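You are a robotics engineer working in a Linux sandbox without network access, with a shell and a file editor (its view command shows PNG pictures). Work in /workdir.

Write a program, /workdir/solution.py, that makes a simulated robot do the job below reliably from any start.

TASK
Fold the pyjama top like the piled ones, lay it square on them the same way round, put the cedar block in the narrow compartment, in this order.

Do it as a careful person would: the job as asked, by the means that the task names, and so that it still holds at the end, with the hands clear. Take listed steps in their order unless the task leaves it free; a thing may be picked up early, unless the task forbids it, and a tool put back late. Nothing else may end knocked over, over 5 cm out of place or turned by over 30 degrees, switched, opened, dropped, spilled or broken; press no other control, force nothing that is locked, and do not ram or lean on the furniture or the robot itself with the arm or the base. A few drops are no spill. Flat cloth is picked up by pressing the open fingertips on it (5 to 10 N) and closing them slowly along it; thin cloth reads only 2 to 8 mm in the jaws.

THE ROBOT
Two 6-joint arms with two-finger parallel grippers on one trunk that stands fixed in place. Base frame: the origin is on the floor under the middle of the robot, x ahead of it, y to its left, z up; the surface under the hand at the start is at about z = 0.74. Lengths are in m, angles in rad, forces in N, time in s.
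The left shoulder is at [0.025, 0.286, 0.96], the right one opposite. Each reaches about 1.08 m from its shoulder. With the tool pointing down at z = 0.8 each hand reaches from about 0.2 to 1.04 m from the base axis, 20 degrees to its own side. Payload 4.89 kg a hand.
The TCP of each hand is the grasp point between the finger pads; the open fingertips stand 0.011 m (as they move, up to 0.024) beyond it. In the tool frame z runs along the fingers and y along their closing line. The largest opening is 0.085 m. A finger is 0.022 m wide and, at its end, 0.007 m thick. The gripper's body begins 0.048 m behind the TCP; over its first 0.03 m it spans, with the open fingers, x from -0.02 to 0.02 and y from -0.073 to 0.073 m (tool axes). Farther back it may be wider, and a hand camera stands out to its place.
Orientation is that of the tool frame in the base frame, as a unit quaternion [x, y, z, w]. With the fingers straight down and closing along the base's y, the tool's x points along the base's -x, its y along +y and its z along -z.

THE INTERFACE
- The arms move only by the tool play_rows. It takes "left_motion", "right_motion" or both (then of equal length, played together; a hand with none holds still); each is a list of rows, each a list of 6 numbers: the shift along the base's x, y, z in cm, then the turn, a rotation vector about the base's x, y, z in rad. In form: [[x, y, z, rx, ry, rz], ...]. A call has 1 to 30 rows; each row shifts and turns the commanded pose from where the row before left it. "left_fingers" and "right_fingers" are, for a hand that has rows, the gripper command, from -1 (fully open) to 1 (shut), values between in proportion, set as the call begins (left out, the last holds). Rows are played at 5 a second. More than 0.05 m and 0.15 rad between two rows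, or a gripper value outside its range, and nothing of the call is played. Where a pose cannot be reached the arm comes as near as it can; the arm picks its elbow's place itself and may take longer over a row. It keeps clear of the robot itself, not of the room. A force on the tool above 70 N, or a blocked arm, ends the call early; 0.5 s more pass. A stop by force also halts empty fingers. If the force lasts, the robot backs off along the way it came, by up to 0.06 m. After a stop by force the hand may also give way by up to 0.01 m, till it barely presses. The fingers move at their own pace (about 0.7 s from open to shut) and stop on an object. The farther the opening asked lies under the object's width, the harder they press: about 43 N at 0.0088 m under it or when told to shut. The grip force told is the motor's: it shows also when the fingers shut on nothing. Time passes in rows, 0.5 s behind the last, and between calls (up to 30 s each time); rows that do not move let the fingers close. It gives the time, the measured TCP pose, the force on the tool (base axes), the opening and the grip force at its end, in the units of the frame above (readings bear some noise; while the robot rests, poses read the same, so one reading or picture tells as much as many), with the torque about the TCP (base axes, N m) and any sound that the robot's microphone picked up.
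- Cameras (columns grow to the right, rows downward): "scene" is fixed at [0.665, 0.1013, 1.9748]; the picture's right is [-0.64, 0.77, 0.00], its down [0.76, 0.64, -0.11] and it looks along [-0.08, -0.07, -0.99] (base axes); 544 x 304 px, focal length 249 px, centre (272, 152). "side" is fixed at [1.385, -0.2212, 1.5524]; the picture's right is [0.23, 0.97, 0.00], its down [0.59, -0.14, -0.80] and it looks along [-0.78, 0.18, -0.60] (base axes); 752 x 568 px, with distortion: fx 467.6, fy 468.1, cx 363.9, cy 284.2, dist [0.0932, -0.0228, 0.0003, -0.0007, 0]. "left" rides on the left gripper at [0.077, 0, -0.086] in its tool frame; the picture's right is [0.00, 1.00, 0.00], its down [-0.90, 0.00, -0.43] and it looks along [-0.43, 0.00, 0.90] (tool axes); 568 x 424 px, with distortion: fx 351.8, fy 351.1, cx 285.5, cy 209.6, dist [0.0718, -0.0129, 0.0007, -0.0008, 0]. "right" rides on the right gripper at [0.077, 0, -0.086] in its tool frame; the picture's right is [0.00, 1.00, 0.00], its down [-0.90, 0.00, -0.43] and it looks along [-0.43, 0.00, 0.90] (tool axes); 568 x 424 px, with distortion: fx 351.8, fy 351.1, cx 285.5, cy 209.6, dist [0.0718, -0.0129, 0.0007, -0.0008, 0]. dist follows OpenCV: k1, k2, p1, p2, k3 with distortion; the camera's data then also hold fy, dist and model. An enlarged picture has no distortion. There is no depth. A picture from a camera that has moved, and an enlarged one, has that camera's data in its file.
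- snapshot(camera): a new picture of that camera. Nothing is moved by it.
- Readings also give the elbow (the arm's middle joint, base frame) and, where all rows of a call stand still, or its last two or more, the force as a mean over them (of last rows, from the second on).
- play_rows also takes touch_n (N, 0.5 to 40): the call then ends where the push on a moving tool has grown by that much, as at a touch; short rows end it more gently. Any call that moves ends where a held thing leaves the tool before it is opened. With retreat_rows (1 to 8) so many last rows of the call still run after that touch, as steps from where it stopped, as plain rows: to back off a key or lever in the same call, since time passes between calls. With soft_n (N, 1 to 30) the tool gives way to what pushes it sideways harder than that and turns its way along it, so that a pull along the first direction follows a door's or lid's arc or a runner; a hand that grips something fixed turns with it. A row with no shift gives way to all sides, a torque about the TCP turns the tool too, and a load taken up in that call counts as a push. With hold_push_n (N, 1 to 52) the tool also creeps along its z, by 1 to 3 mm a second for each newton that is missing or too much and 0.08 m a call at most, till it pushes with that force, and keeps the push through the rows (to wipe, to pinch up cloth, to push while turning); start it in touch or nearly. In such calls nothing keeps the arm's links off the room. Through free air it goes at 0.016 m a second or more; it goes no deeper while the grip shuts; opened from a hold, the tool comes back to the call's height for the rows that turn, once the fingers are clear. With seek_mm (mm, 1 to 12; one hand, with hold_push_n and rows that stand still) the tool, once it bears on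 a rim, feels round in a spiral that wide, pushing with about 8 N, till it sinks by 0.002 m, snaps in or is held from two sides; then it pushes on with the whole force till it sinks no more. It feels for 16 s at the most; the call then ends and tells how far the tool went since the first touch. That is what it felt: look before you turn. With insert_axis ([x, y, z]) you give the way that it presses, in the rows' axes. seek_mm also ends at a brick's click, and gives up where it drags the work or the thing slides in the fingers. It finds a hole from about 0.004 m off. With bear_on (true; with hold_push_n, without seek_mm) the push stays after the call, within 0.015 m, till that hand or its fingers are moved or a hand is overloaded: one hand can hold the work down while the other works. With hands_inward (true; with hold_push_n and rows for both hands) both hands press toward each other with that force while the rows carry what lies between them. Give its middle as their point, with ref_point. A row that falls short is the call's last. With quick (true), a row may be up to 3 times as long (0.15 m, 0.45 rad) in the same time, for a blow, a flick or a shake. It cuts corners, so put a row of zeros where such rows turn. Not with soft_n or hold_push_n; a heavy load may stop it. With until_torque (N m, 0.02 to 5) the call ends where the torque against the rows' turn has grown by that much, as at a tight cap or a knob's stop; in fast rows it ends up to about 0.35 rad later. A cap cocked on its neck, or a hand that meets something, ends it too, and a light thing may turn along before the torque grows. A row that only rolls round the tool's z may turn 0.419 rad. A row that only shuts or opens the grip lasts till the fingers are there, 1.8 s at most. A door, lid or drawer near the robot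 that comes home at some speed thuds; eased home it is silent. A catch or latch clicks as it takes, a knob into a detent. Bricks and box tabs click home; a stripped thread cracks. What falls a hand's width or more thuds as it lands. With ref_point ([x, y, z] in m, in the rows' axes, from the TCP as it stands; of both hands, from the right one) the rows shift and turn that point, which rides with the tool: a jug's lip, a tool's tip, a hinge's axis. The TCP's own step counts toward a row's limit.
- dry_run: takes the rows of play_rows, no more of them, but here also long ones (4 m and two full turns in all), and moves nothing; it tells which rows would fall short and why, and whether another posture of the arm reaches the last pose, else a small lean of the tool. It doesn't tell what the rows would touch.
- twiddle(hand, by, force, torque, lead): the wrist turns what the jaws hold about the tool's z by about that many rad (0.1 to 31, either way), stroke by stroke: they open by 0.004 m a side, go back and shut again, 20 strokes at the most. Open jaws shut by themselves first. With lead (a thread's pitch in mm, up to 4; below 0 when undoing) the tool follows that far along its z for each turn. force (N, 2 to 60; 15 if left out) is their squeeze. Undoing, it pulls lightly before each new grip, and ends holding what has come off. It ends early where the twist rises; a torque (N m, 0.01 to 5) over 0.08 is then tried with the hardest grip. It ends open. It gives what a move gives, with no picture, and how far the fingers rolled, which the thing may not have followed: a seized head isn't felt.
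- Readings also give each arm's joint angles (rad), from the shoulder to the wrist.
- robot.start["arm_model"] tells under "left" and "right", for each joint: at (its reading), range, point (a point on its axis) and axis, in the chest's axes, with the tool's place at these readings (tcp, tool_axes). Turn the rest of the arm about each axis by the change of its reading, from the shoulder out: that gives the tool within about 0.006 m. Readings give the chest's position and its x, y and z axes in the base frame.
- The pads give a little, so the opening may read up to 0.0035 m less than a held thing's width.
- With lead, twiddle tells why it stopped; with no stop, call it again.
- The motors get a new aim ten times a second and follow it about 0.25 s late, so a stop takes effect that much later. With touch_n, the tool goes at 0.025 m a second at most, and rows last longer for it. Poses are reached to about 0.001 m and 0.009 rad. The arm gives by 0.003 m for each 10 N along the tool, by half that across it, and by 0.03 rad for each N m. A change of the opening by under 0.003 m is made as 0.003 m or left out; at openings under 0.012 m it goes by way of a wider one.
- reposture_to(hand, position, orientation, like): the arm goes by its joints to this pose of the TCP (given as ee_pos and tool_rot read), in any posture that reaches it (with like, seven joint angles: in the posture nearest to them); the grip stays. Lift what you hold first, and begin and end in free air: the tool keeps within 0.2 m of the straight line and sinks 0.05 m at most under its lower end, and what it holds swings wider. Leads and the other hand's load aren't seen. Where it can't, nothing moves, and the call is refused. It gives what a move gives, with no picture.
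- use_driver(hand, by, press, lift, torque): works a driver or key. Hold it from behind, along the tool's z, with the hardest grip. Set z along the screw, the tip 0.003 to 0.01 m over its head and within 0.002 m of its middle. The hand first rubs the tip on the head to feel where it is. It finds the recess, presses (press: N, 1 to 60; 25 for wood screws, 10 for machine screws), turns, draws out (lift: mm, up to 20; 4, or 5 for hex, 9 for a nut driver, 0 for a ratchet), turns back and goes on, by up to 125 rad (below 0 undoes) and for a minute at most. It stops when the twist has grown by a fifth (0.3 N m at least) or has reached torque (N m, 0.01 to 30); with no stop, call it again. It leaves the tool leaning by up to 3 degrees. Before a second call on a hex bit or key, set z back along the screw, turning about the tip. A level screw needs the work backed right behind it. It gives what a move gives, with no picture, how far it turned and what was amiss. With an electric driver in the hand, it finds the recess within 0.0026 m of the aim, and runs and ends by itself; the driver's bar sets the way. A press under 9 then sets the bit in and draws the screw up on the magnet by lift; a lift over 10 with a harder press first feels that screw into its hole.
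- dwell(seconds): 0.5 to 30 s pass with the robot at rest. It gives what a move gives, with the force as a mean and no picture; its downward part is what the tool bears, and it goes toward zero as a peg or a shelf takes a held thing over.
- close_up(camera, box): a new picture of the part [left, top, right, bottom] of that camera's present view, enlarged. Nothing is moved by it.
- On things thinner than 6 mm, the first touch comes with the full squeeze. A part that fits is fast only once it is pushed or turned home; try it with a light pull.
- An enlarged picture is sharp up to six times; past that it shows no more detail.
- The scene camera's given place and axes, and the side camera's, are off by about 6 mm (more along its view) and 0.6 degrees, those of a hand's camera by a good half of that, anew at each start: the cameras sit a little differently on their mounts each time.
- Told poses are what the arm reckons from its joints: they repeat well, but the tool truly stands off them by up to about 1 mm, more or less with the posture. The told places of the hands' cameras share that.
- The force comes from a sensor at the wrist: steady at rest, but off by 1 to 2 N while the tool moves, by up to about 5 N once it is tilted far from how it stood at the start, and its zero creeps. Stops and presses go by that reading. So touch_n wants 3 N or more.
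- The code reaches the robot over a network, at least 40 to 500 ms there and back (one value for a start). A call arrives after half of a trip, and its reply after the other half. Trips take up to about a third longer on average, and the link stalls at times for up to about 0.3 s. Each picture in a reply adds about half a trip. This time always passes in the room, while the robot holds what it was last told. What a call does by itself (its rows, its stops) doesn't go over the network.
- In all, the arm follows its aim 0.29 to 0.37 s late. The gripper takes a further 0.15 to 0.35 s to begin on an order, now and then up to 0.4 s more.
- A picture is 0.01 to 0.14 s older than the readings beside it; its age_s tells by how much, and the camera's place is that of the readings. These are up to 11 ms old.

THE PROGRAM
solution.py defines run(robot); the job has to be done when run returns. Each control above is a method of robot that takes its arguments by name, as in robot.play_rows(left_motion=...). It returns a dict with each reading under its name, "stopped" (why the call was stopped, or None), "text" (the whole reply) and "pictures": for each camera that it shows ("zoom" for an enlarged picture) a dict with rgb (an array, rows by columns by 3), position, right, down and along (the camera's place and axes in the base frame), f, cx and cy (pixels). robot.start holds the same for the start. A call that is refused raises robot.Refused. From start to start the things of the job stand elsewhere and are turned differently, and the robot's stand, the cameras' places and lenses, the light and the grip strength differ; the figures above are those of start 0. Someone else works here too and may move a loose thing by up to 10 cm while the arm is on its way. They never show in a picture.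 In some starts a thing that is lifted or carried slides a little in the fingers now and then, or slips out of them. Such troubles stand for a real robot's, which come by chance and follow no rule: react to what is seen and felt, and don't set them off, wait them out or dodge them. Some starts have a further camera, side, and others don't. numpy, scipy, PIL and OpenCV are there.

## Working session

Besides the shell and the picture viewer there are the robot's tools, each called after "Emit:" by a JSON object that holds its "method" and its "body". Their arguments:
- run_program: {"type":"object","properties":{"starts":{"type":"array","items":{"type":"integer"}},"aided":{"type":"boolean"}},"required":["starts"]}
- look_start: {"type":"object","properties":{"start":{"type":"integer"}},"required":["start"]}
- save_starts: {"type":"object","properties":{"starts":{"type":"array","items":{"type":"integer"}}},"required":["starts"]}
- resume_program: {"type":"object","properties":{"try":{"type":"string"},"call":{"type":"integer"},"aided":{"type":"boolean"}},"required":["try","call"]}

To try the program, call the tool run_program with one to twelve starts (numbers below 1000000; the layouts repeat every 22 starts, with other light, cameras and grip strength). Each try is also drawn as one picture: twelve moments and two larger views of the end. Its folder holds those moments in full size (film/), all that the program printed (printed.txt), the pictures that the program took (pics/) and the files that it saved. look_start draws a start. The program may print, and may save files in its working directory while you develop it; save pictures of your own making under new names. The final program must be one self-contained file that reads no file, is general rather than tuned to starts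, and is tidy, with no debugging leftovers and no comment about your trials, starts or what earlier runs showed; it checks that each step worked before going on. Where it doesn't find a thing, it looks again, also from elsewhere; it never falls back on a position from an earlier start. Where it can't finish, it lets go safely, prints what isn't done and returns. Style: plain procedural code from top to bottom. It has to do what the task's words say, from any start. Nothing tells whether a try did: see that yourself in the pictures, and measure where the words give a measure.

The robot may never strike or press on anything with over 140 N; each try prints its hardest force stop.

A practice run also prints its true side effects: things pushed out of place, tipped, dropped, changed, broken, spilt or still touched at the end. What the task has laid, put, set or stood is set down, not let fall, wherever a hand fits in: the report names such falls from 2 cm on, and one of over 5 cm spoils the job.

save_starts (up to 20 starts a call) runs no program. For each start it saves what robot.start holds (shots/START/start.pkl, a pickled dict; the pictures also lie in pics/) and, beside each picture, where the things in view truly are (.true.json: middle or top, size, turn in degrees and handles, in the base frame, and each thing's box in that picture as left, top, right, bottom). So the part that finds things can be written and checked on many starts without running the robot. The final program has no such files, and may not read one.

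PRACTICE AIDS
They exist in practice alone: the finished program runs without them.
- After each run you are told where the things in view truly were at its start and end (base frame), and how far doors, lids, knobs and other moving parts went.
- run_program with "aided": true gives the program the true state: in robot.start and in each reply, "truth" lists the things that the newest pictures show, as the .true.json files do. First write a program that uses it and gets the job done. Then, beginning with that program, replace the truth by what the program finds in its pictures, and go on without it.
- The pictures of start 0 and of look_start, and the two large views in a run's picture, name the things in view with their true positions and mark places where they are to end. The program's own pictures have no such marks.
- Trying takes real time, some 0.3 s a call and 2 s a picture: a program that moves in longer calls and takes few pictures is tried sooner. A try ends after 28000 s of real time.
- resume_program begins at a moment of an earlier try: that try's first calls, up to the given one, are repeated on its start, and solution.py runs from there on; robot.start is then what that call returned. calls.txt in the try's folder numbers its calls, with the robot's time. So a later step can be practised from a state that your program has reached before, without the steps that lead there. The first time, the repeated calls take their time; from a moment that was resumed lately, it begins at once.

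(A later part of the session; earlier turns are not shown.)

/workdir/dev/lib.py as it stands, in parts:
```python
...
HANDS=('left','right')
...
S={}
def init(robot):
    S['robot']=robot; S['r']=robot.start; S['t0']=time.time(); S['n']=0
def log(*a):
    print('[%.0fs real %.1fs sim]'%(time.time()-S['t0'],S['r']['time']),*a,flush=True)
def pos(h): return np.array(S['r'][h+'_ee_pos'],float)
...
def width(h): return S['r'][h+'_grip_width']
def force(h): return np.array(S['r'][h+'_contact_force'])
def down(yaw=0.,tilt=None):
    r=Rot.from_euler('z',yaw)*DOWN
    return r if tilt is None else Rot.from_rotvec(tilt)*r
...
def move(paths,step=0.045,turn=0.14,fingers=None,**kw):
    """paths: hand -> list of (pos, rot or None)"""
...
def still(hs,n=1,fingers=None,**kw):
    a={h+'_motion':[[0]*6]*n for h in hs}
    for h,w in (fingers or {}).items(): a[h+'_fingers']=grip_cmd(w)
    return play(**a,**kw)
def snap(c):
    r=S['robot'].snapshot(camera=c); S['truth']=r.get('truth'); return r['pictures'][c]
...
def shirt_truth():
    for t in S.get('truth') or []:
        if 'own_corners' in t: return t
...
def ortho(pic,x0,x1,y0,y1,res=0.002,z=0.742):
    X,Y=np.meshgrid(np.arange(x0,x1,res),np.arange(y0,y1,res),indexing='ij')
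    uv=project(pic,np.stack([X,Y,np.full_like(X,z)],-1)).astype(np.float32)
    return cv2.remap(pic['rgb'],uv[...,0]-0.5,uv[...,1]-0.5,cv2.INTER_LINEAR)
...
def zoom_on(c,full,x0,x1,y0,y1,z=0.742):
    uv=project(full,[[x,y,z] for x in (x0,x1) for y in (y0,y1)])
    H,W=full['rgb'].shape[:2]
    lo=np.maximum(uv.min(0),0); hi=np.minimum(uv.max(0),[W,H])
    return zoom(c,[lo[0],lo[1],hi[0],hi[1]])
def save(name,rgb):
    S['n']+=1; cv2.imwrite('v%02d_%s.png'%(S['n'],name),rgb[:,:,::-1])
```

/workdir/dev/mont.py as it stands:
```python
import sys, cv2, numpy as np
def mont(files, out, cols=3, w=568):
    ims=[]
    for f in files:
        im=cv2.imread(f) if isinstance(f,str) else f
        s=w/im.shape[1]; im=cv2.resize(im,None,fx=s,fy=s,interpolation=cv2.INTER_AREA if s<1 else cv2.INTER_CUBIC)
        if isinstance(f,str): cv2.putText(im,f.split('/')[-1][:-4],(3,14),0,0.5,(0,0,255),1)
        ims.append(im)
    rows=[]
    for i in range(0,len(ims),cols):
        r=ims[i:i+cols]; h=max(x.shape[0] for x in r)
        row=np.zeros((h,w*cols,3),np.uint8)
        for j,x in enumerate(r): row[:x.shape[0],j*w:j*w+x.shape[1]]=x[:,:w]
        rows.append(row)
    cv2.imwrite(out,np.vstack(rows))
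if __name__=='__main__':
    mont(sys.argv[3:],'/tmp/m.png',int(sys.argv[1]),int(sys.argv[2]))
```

View /tmp/m.png

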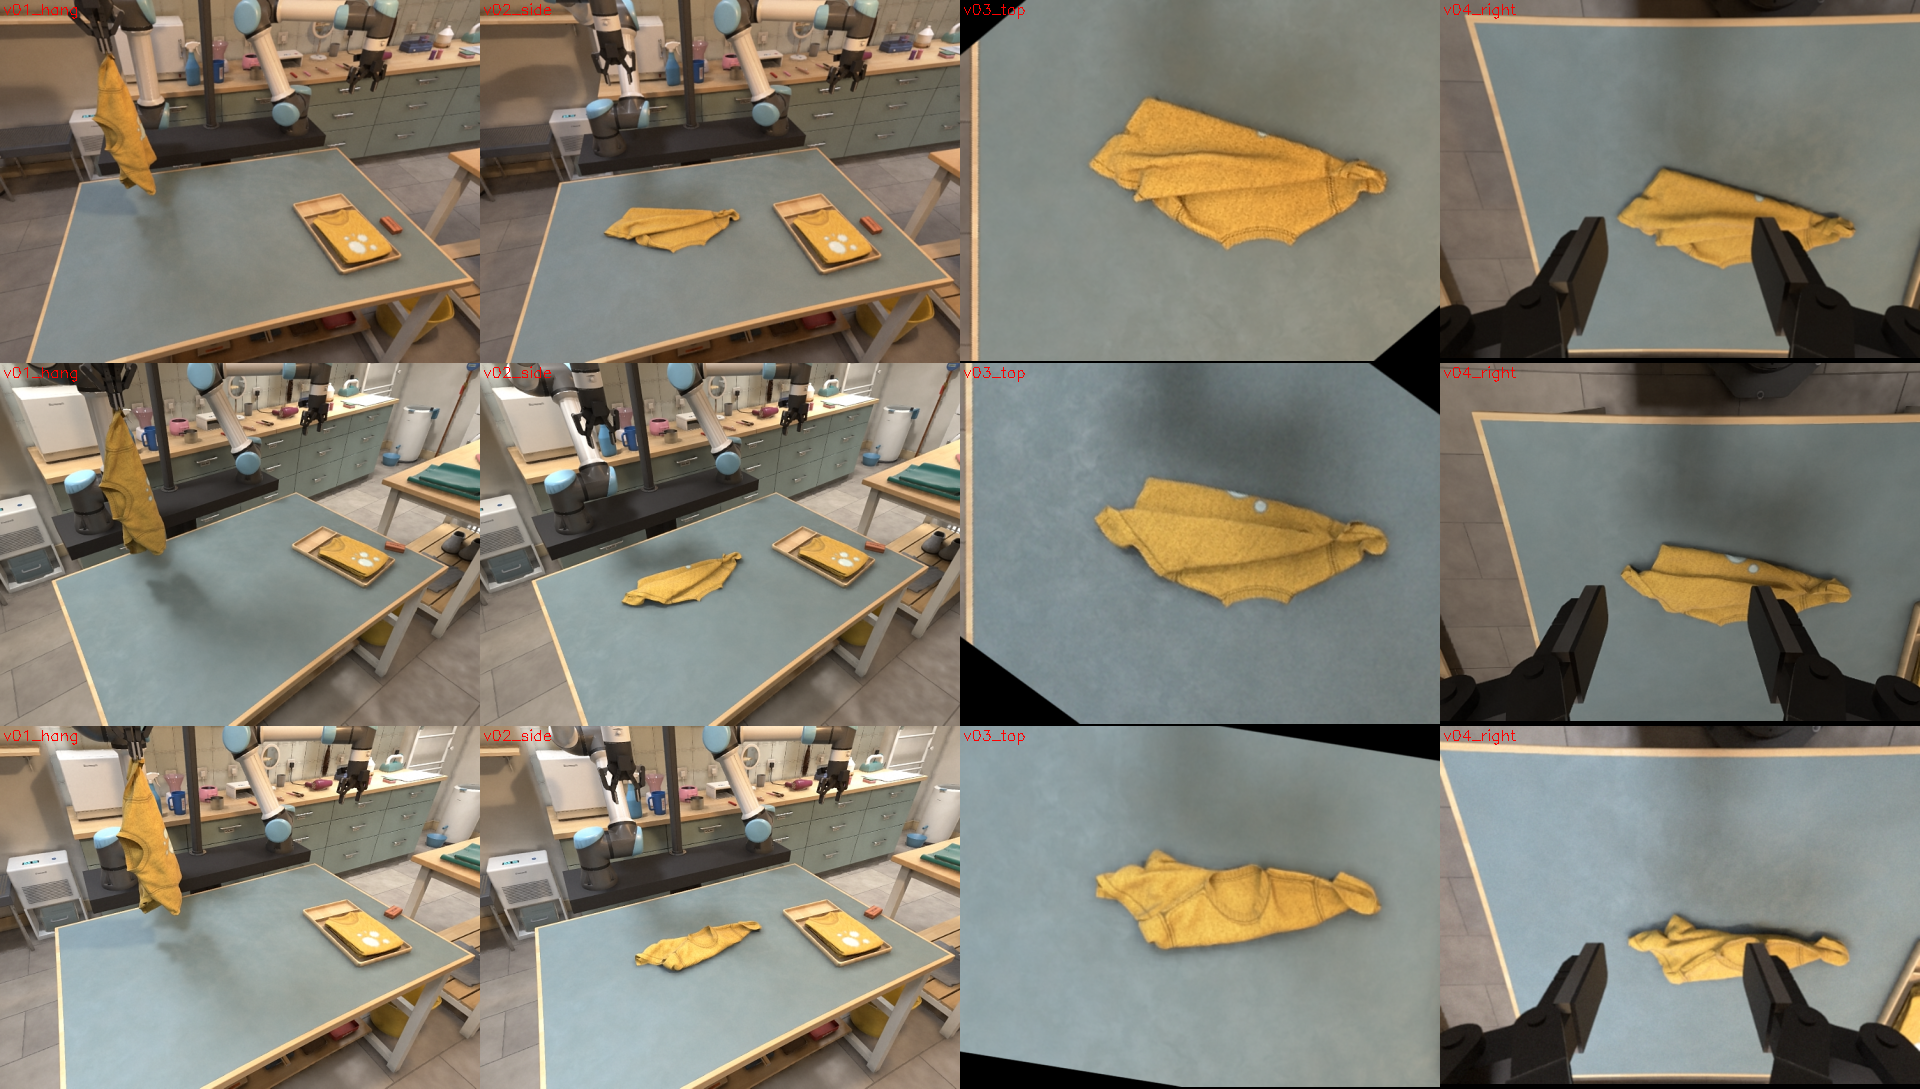

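```bash
cd /workdir; python3 - <<'E'
s=open('dev/lib.py').read()
s=s.replace("""*a,flush=True)""","""*a,flush=True,file=open('log.txt','a'))""")
s+='''
np.set_printoptions(precision=3,suppress=True,linewidth=200)
T=0.74
PARK={'left':[0.25,0.50,1.15],'right':[0.25,-0.50,1.15]}
def wrap_yaw(a): return (a+np.pi/2)%np.pi-np.pi/2
def yaw_for(d): return wrap_yaw(np.arctan2(d[1],d[0])-np.pi/2)
def pinch(targets,w=0.05,hover=0.86):
    move({h:[([p[0],p[1],max(hover,min(pos(h)[2],0.95))],down(y)),([p[0],p[1],T+0.036],down(y))] for h,(p,y) in targets.items()},fingers={h:w for h in targets})
    for h in targets:
        still([h],2,hold_push_n=6); log('press',h,pos(h),force(h),width(h))
        still([h],4,fingers={h:0},hold_push_n=7); log('shut',h,pos(h),force(h),width(h))
def release(hs,w=0.05):
    still(hs,1,fingers={h:w for h in hs})
    move({h:[(pos(h)+[0,0,0.12],None)] for h in hs})
def park():
    move({h:[(PARK[h],down(0))] for h in HANDS})
def top(name,box=(0.3,0.95,-0.55,0.25)):
    z=zoom_on('scene',S['robot'].start['pictures']['scene'],box[0]+.08,box[1]-.08,box[2]+.08,box[3]-.08)
    o=ortho(z,*box,0.001); t=shirt_truth()
    if t:
        for i,p in enumerate(t['own_corners']+[t['neck']]):
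            cv2.putText(o,str(i),(int((p[1]-box[2])*1000)-4,int((p[0]-box[0])*1000)+4),0,0.5,(255,0,0),2)
    save(name,o); log(name,t); return t
'''
open('dev/lib.py','w').write(s)
E
cat > solution.py <<'E'
import sys; sys.path.insert(0,'/workdir/dev')
from lib import *
def unit(v): return v/np.linalg.norm(v)
def target(t,i,inset=0.015):
    p=np.array(t['own_corners'][i][:2]); d=unit(np.array(t['centre'][:2])-p)
    return p+inset*d,yaw_for(d)
def stretch(dmax):
    while True:
        a,b=pos('left'),pos('right'); u=unit(a-b); d=np.linalg.norm(a-b)
        still(HANDS,2); log('span',round(d,3),force('left'),force('right'),width('left'),width('right'))
        if d>dmax or (force('right')-force('left'))@u/2>3: break
        move({'left':(a+0.0075*u,None),'right':(b-0.0075*u,None)})
def run(robot):
    init(robot)
    t=[t for t in robot.start['truth'] if 'own_corners' in t][0]
    move({'left':(PARK['left'],None)})
    p,y=target(t,2); pinch({'right':(p,y)},hover=0.95)
    move({'right':[([p[0],p[1],1.0],None),([0.55,-0.45,1.30],down(0)),([0.6,-0.45,1.2],None),([0.6,0.07,0.775],None)]})
    release(['right']); park(); t=top('a')
    pinch({'left':target(t,2),'right':target(t,0)})
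    move({'left':[([0.62,0.05,0.9],down(0)),([0.75,0.05,1.12],down(0))],'right':[([0.62,-0.35,0.9],down(0)),([0.75,-0.35,1.12],down(0))]})
    stretch(0.53); save('diag',snap('side')['rgb']); log(shirt_truth())
    move({h:[([0.8,pos(h)[1],1.02],None),([0.48,pos(h)[1],0.775],None)] for h in HANDS})
    release(HANDS); park(); t=top('b')
    a,b=(0,1) if t['own_corners'][0][1]>t['own_corners'][1][1] else (1,0)
    pinch({'left':target(t,a),'right':target(t,b)})
    move({'left':[([0.62,-0.05,0.9],down(0)),([0.75,-0.05,1.2],down(0))],'right':[([0.62,-0.27,0.9],down(0)),([0.75,-0.27,1.2],down(0))]})
    stretch(0.33); save('hem',snap('side')['rgb']); log(shirt_truth())
    move({h:[([0.86,pos(h)[1],1.14],None),([0.42,pos(h)[1],0.775],None)] for h in HANDS})
    release(HANDS); park(); t=top('c'); save('side',snap('side')['rgb'])
E
```

```text
(no output)
```

Emit:
{"method": "run_program", "body": {"starts": [0,2,3,12], "aided": true}}

```text
start 0: the program ran to its end; ended at 99 s after 49 calls; force stops 0; side effects: none; picture: runs/004_start0/film.png
truly, at the start (base frame, m): yellow pyjama top middle [0.598, -0.488, 0.775], its own corners (two of the hem, then the upper outer ends) [[0.665, -0.516, 0.742], [0.611, -0.495, 0.741], [0.591, -0.39, 0.745], [0.635, -0.569, 0.741]], the middle of its top edge [0.512, -0.435, 0.742], 18% lying open; cedar block middle [0.757, 0.507, 0.751], turned -177.0 degrees; narrow compartment top [0.61, 0.318, 0.746], turned 94.0 degrees; folded pyjama top middle [0.778, 0.327, 0.777], turned 95.0 degrees; linen tray middle [0.734, 0.327, 0.751], turned 94.0 degrees; folded pyjama top middle [0.764, 0.331, 0.756], turned 93.0 degrees
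truly, at the end (base frame, m): yellow pyjama top middle [0.748, -0.209, 0.758], its own corners (two of the hem, then the upper outer ends) [[0.859, -0.342, 0.751], [0.79, -0.143, 0.774], [0.765, -0.03, 0.741], [0.677, -0.266, 0.741]], the middle of its top edge [0.767, -0.179, 0.742], 32% lying open; cedar block middle [0.757, 0.507, 0.751], turned -177.0 degrees; narrow compartment top [0.61, 0.318, 0.746], turned 94.0 degrees

start 2: the program ran to its end; ended at 130 s after 67 calls; force stops 0; side effects: none; picture: runs/004_start2/film.png
truly, at the start (base frame, m): yellow pyjama top middle [0.629, -0.488, 0.775], its own corners (two of the hem, then the upper outer ends) [[0.7, -0.474, 0.742], [0.644, -0.487, 0.741], [0.57, -0.409, 0.745], [0.705, -0.535, 0.741]], the middle of its top edge [0.529, -0.49, 0.742], 18% lying open; cedar block middle [0.869, 0.548, 0.751], turned -152.0 degrees; narrow compartment top [0.649, 0.321, 0.746], turned 96.0 degrees; folded pyjama top middle [0.817, 0.337, 0.777], turned 98.0 degrees; linen tray middle [0.773, 0.335, 0.751], turned 96.0 degrees; folded pyjama top middle [0.804, 0.339, 0.756], turned 95.0 degrees
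truly, at the end (base frame, m): yellow pyjama top middle [0.767, -0.147, 0.758], its own corners (two of the hem, then the upper outer ends) [[0.798, -0.4, 0.749], [0.705, -0.223, 0.742], [0.691, -0.012, 0.741], [0.84, -0.142, 0.756]], the middle of its top edge [0.783, -0.034, 0.747], 37% lying open; cedar block middle [0.869, 0.548, 0.751], turned -152.0 degrees; narrow compartment top [0.649, 0.321, 0.746], turned 96.0 degrees

start 3: the program ran to its end; ended at 121 s after 71 calls; force stops 0; side effects: none; picture: runs/004_start3/film.png
truly, at the start (base frame, m): yellow pyjama top middle [0.624, -0.555, 0.775], its own corners (two of the hem, then the upper outer ends) [[0.695, -0.571, 0.742], [0.638, -0.56, 0.741], [0.601, -0.459, 0.745], [0.674, -0.629, 0.741]], the middle of its top edge [0.531, -0.517, 0.742], 19% lying open; cedar block middle [0.718, 0.519, 0.751], turned 102.0 degrees; narrow compartment top [0.603, 0.305, 0.746], turned 84.0 degrees; folded pyjama top middle [0.77, 0.286, 0.777], turned 86.0 degrees; linen tray middle [0.727, 0.293, 0.751], turned 84.0 degrees; folded pyjama top middle [0.76, 0.299, 0.756], turned 83.0 degrees
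truly, at the end (base frame, m): yellow pyjama top middle [0.791, 0.022, 0.76], its own corners (two of the hem, then the upper outer ends) [[0.723, -0.079, 0.742], [0.794, 0.015, 0.768], [0.722, 0.102, 0.741], [0.687, -0.004, 0.741]], the middle of its top edge [0.859, -0.023, 0.776], 25% lying open; cedar block middle [0.718, 0.519, 0.751], turned 102.0 degrees; narrow compartment top [0.603, 0.305, 0.746], turned 84.0 degrees

start 12: the program ran to its end; ended at 127 s after 71 calls; force stops 0; side effects: none; picture: runs/004_start12/film.png
truly, at the start (base frame, m): yellow pyjama top middle [0.513, -0.531, 0.775], its own corners (two of the hem, then the upper outer ends) [[0.584, -0.515, 0.742], [0.528, -0.529, 0.741], [0.452, -0.453, 0.745], [0.59, -0.576, 0.741]], the middle of its top edge [0.413, -0.535, 0.742], 19% lying open; cedar block middle [0.753, 0.514, 0.751], turned -87.0 degrees; narrow compartment top [0.595, 0.343, 0.746], turned 89.0 degrees; folded pyjama top middle [0.764, 0.336, 0.777], turned 90.0 degrees; linen tray middle [0.72, 0.34, 0.751], turned 89.0 degrees; folded pyjama top middle [0.753, 0.345, 0.756], turned 87.0 degrees
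truly, at the end (base frame, m): yellow pyjama top middle [0.51, -0.527, 0.768], its own corners (two of the hem, then the upper outer ends) [[0.584, -0.514, 0.742], [0.528, -0.529, 0.741], [0.452, -0.453, 0.741], [0.59, -0.576, 0.741]], the middle of its top edge [0.412, -0.535, 0.742], 20% lying open; cedar block middle [0.753, 0.514, 0.751], turned -87.0 degrees; narrow compartment top [0.595, 0.343, 0.746], turned 89.0 degrees
```

```bash
cd /workdir; cut -c1-420 runs/004_start0/log.txt; python3 dev/mont.py 6 330 runs/004*/v*.png
```

```text
[14s real 6.9s sim] press right [ 0.591 -0.406  0.773] [-0.2 -0.2  0.9] 0.0504
[53s real 13.2s sim] shut right [ 0.592 -0.405  0.769] [-1.7  0.2  7.1] 0.002
[104s real 28.0s sim] a {'name': 'yellow pyjama top', 'centre': [0.575, -0.2, 0.75], 'corners': [[0.61, 0.06, 0.745], [0.578, 0.077, 0.746], [0.474, -0.355, 0.742], [0.61, -0.401, 0.749]], 'top_z': 0.781, 'own_corners': [[0.612, -0.382, 0.742], [0.543, -0.259, 0.745], [0.594, 0.075, 0.742], [0.518, -0.346, 0.741]], 'lies_open': 0.44, 'neck': [0.665, -0.163, 0.742]}
[114s real 33.8s sim] press left [0.594 0.059 0.772] [-0.4 -0.2  1.3] 0.0504
[131s real 37.1s sim] shut left [0.594 0.06  0.769] [-0.3 -0.2  6.7] 0.0032
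[137s real 38.2s sim] press right [ 0.609 -0.368  0.772] [0.3 0.  0.5] 0.05
[160s real 41.4s sim] shut right [ 0.61  -0.368  0.767] [0.2 2.3 7.4] 0.004
[179s real 45.0s sim] span 0.399 [ 0.  -0.8 -0.1] [ 0.2  0.7 -1.1] 0.0032 0.0036
[188s real 47.1s sim] span 0.416 [ 0.7 -1.  -0.1] [ 0.3  0.4 -0.1] 0.0032 0.0036
[196s real 49.2s sim] span 0.429 [ 0.8 -1.5 -0.3] [-0.5  0.7 -0.2] 0.0032 0.0036
[204s real 51.3s sim] span 0.445 [ 0.7 -1.6  0.2] [ 0.4  1.1 -0.4] 0.0032 0.0036
[212s real 53.4s sim] span 0.46 [ 0.6 -2.8  0.1] [ 0.2  2.2 -0.3] 0.0032 0.0036
[220s real 55.5s sim] span 0.475 [ 0.5 -3.6 -0.2] [-0.5  3.4 -0.7] 0.0032 0.0036
[222s real 55.5s sim] {'name': 'yellow pyjama top', 'centre': [0.741, -0.159, 0.999], 'corners': [[0.772, -0.384, 1.1], [0.758, 0.091, 1.084], [0.719, 0.09, 1.09], [0.731, -0.396, 1.09]], 'top_z': 1.107, 'own_corners': [[0.756, -0.397, 1.089], [0.754, -0.21, 0.94], [0.747, 0.096, 1.091], [0.725, -0.255, 0.789]], 'lies_open': 0.16, 'neck': [0.742, -0.022, 0.884]}
[262s real 65.2s sim] b {'name': 'yellow pyjama top', 'centre': [0.556, -0.177, 0.746], 'corners': [[0.742, -0.287, 0.749], [0.635, 0.01, 0.742], [0.413, 0.046, 0.751], [0.458, -0.406, 0.748]], 'top_z': 0.777, 'own_corners': [[0.469, -0.41, 0.75], [0.625, -0.221, 0.756], [0.424, 0.048, 0.741], [0.724, -0.266, 0.741]], 'lies_open': 0.66, 'neck': [0.663, -0.032, 0.742]}
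[273s real 72.0s sim] press left [ 0.612 -0.213  0.771] [ 0.5 -1.2  1. ] 0.0504
[289s real 75.1s sim] shut left [ 0.612 -0.213  0.767] [-0.2  0.4  6.7] 0.0032
[295s real 76.2s sim] press right [ 0.474 -0.396  0.772] [0.5 0.2 0.5] 0.0504
[336s real 82.6s sim] shut right [ 0.475 -0.396  0.77 ] [-1.1 -0.1  6.5] 0.0032
[359s real 87.5s sim] span 0.222 [ 0.7 -1.9 -0.1] [-0.6  0.8 -0.4] 0.0032 0.0028
[366s real 89.7s sim] span 0.236 [ 0.8 -3.6  0.1] [-0.4  2.7 -0.7] 0.0036 0.0028
[368s real 89.7s sim] {'name': 'yellow pyjama top', 'centre': [0.718, -0.178, 0.917], 'corners': [[0.766, -0.029, 0.777], [0.692, -0.019, 0.762], [0.641, -0.274, 0.81], [0.735, -0.309, 0.766]], 'top_z': 1.156, 'own_corners': [[0.733, -0.281, 1.134], [0.723, -0.043, 1.124], [0.755, -0.025, 0.765], [0.651, -0.264, 0.792]], 'lies_open': 0.14, 'neck': [0.76, -0.181, 0.742]}
[390s real 98.1s sim] c {'name': 'yellow pyjama top', 'centre': [0.748, -0.209, 0.758], 'corners': [[0.862, -0.349, 0.743], [0.782, -0.025, 0.753], [0.696, -0.025, 0.751], [0.737, -0.361, 0.742]], 'top_z': 0.798, 'own_corners': [[0.859, -0.342, 0.751], [0.79, -0.143, 0.774], [0.765, -0.03, 0.741], [0.677, -0.266, 0.741]], 'lies_open': 0.32, 'neck': [0.767, -0.179, 0.742]}
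```

View /tmp/m.png

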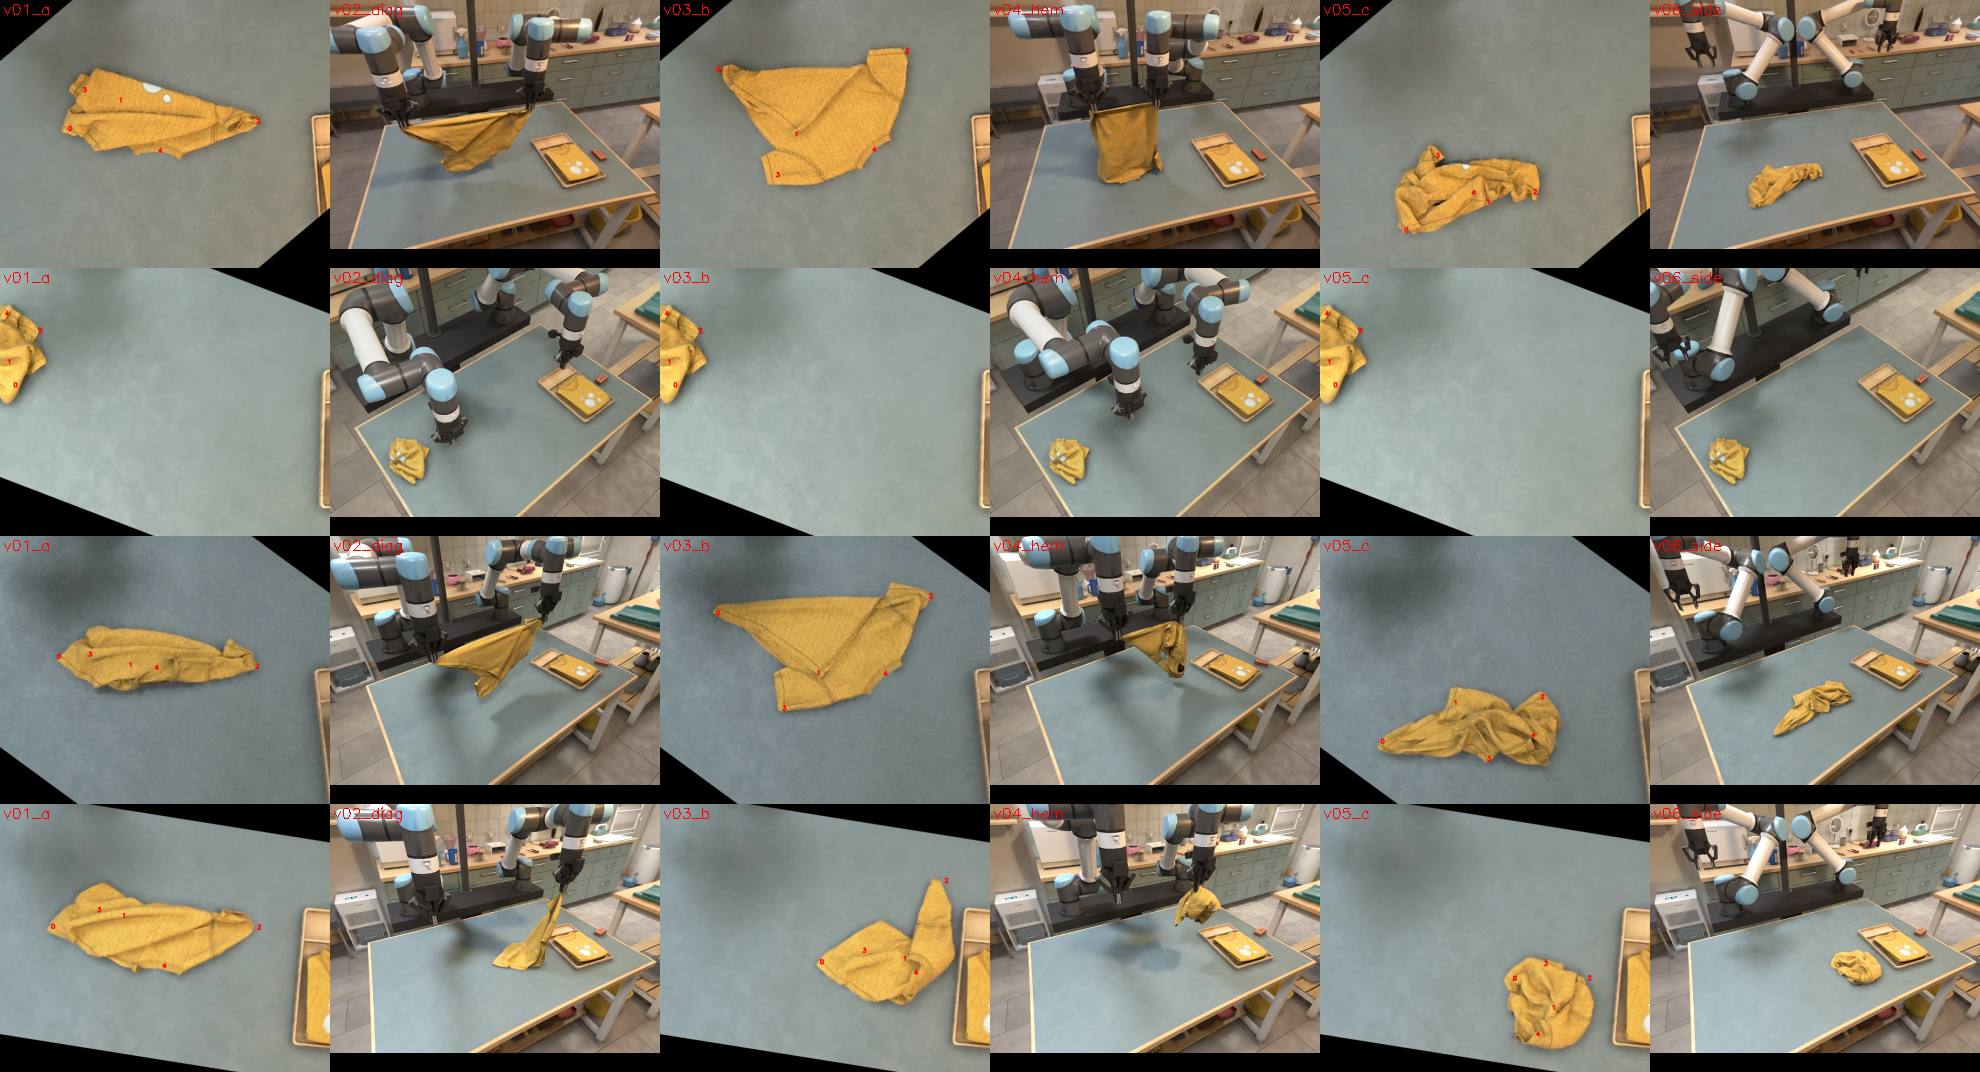

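```bash
cd /workdir; for s in 12 2 3; do echo == $s; grep -v "{'name" runs/004_start$s/log.txt | grep -v span| cut -c1-200; grep span runs/004_start$s/log.txt | awk 'NR%3==0' | head -4; done; tail -8 runs/004_start0/calls.txt; ls runs/004_start0/film; python3 dev/mont.py 2 900 runs/004_start0/v03_b.png runs/004_start0/v04_hem.png runs/004_start2/v03_b.png runs/004_start0/film/10*
```

```text
== 12
[14s real 7.5s sim] press right [ 0.461 -0.465  0.775] [0.2 0.3 1.6] 0.0504
[49s real 14.0s sim] shut right [ 0.461 -0.465  0.766] [ 0.3 -0.1  3.6] 0.0
[72s real 36.4s sim] press left [ 0.443 -0.378  0.963] [ 0.  -0.4 -0.2] 0.0504
[73s real 38.6s sim] shut left [ 0.443 -0.378  0.953] [-0.1 -0.5  0.1] 0.0
[74s real 39.9s sim] press right [ 0.542 -0.516  0.963] [0.2 0.3 0.5] 0.0504
[76s real 42.4s sim] shut right [ 0.542 -0.516  0.955] [-0.5  0.   0.3] 0.0
[122s real 86.4s sim] press left [ 0.512 -0.336  0.98 ] [ 0.2 -0.2  0.2] 0.0504
[125s real 89.1s sim] shut left [ 0.512 -0.336  0.968] [ 0.  -0.4 -0.1] 0.0
[126s real 90.4s sim] press right [ 0.47  -0.523  0.978] [0.3 0.2 0.6] 0.0504
[128s real 93.1s sim] shut right [ 0.47  -0.524  0.97 ] [ 0.6  0.1 -0.2] 0.0
[86s real 52.7s sim] span 0.429 [-0.5 -0.3 -0.5] [-0.6  1.   0.1] 0.0 0.0
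[93s real 59.8s sim] span 0.475 [-0.1 -0.7 -0.3] [ 0.4  1.1 -0.6] 0.0 0.0
[102s real 66.9s sim] span 0.521 [ 0.7 -0.3 -1. ] [-0.2  0.3 -0.2] 0.0 0.0
[136s real 100.8s sim] span 0.237 [ 0.3 -0.5 -1.1] [-0.1  0.7 -0.3] 0.0 0.0
== 2
[14s real 7.6s sim] press right [ 0.579 -0.421  0.774] [-0.3 -0.7  1.9] 0.0504
[34s real 11.3s sim] shut right [ 0.58  -0.421  0.767] [-0.5 -0.5  8.4] 0.002
[119s real 33.6s sim] press left [0.615 0.057 0.772] [0.5 0.4 0.5] 0.0504
[140s real 37.3s sim] shut left [0.615 0.057 0.767] [-0.4  0.4  6.9] 0.002
[149s real 38.7s sim] press right [ 0.591 -0.395  0.772] [-0.6 -0.4  1. ] 0.05
[172s real 42.4s sim] shut right [ 0.593 -0.395  0.766] [-0.5  0.2  6. ] 0.0016
[312s real 86.7s sim] press left [ 0.617 -0.163  0.771] [-0.2  0.2  0.7] 0.05
[331s real 90.4s sim] shut left [ 0.617 -0.163  0.767] [-2.  -0.8  6.6] 0.0036
[337s real 91.7s sim] press right [ 0.489 -0.397  0.772] [-0.4  0.3  0.4] 0.0504
[366s real 98.2s sim] shut right [ 0.489 -0.397  0.766] [-1.3 -0.2  6.3] 0.0024
[208s real 51.5s sim] span 0.431 [-0.1 -0.6  0.1] [0.1 0.6 0.3] 0.002 0.0016
[234s real 59.1s sim] span 0.476 [-0.2 -0.9 -0.2] [-0.7  1.1  0.3] 0.002 0.0016
[264s real 66.5s sim] span 0.521 [-0.1 -1.8  0. ] [-0.4  1.5  0.2] 0.002 0.0016
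[402s real 106.4s sim] span 0.239 [-0.1  0.  -0.3] [-0.2  0.4  0.6] 0.0032 0.0024
== 3
[15s real 6.9s sim] press right [ 0.605 -0.473  0.774] [-0.1  0.2  1.8] 0.0504
[34s real 10.6s sim] shut right [ 0.604 -0.473  0.767] [-1.  -0.2  7.1] 0.002
[95s real 31.7s sim] press left [0.598 0.063 0.774] [-0.3 -0.4  0.4] 0.0504
[116s real 35.6s sim] shut left [0.599 0.063 0.766] [-0.1  0.   7.2] 0.0017
[122s real 36.9s sim] press right [ 0.596 -0.41   0.773] [0.6 0.2 0.2] 0.0504
[136s real 39.3s sim] shut right [ 0.597 -0.41   0.766] [-0.5 -0.2  5.3] 0.0
[429s real 80.7s sim] press left [0.663 0.053 0.772] [ 0.1 -0.2  1.7] 0.0504
[450s real 83.8s sim] shut left [0.663 0.052 0.773] [ 0.8 -0.3  7.7] 0.0076
[460s real 85.0s sim] press right [ 0.681 -0.145  0.772] [0.1 0.2 0.9] 0.0501
[481s real 87.7s sim] shut right [ 0.68  -0.145  0.766] [-0.2  0.   1.1] 0.0
[218s real 48.0s sim] span 0.43 [ 0.6 -1.3 -0.7] [ 0.2  0.2 -0.1] 0.0017 0.0
[279s real 55.0s sim] span 0.475 [ 7.1 -2.4 -1.2] [0.2 0.  0.1] 0.0017 0.0
[341s real 61.9s sim] span 0.521 [ 0.2 -1.6 -1.2] [ 0.2 -0.1  0.3] 0.0017 0.0
[516s real 94.8s sim] span 0.237 [ 0.4 -1.2 -0.7] [0.  0.2 0.3] 0.0073 0.0
42 89.7 s play_rows
43 89.9 s snapshot
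44 90.9 s play_rows
45 92.7 s play_rows
46 93.6 s play_rows
47 98.1 s play_rows
48 98.2 s close_up
49 98.5 s snapshot
00_0s.png
01_6s.png
02_20s.png
03_28s.png
04_41s.png
05_47s.png
06_59s.png
07_65s.png
08_76s.png
09_83s.png
10_98s.png
11_99s.png
```

View /tmp/m.png

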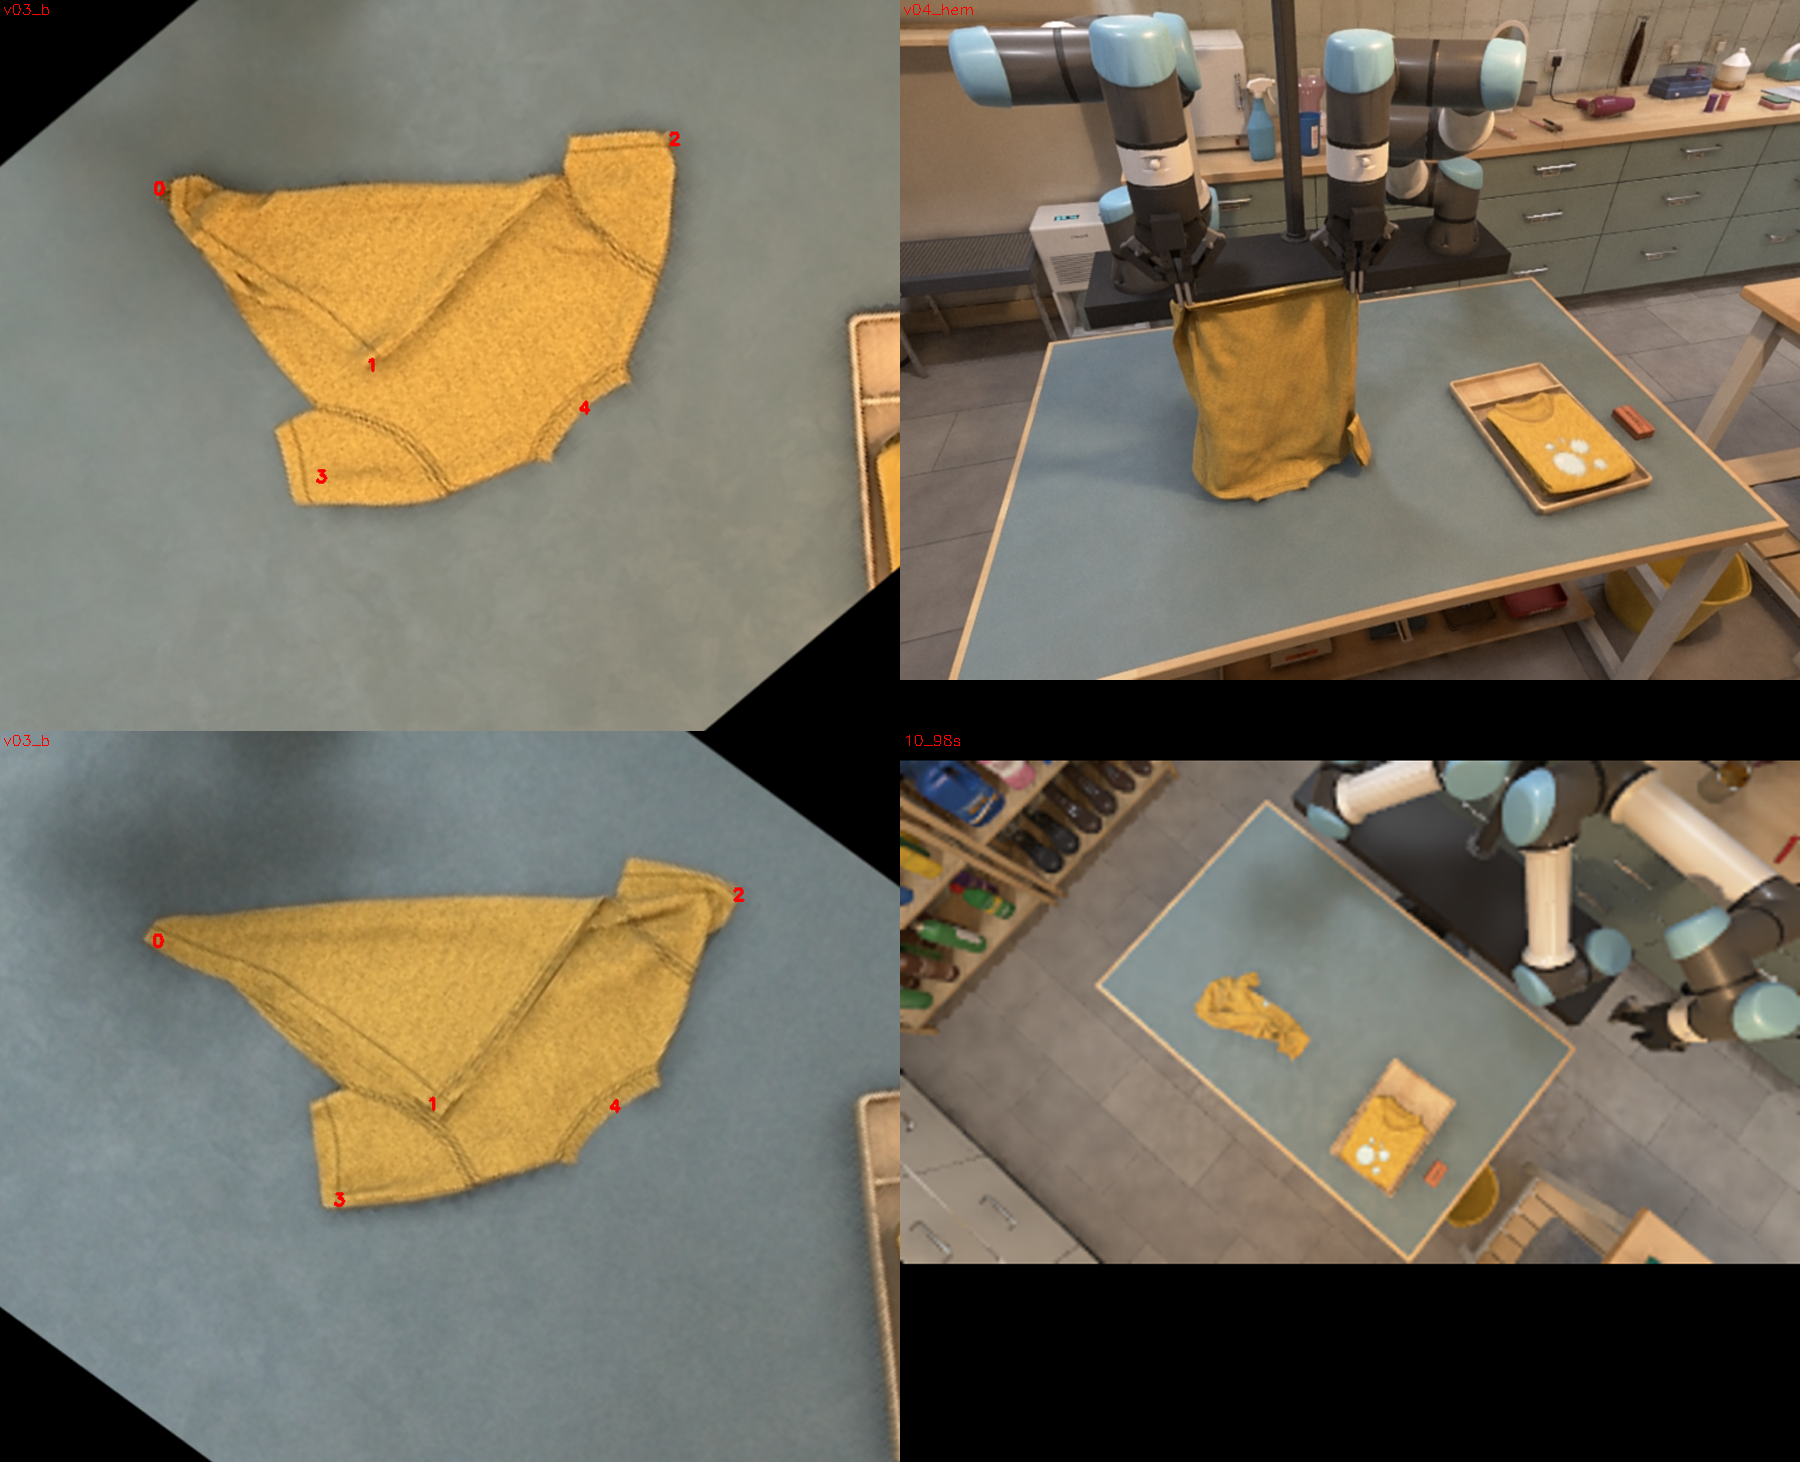

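```bash
cd /workdir; cat > /tmp/ov.py <<'E'
import sys; sys.path.insert(0,'/workdir/dev')
from lib import *
ims=[]
for s in range(20):
    d=pickle.load(open(f'shots/{s}/start.pkl','rb'))
    o=ortho(d['pictures']['scene'],-0.05,1.4,-0.95,0.95,0.005)[:,:,::-1].copy()
    for y in (0.42,-0.42): cv2.circle(o,(int((y+0.95)*200),int(0.11*200)),int(0.92*200),(0,0,255),1)
    for x in (0.4,0.8): cv2.line(o,(0,int((x+.05)*200)),(15,int((x+.05)*200)),(255,255,255),1)
    cv2.putText(o,str(s),(5,25),0,0.8,(0,0,255),2); ims.append(o)
cv2.imwrite('/tmp/m.png',np.vstack([np.hstack(ims[i:i+5]) for i in range(0,20,5)]))
E
python3 /tmp/ov.py
```

```text
(no output)
```

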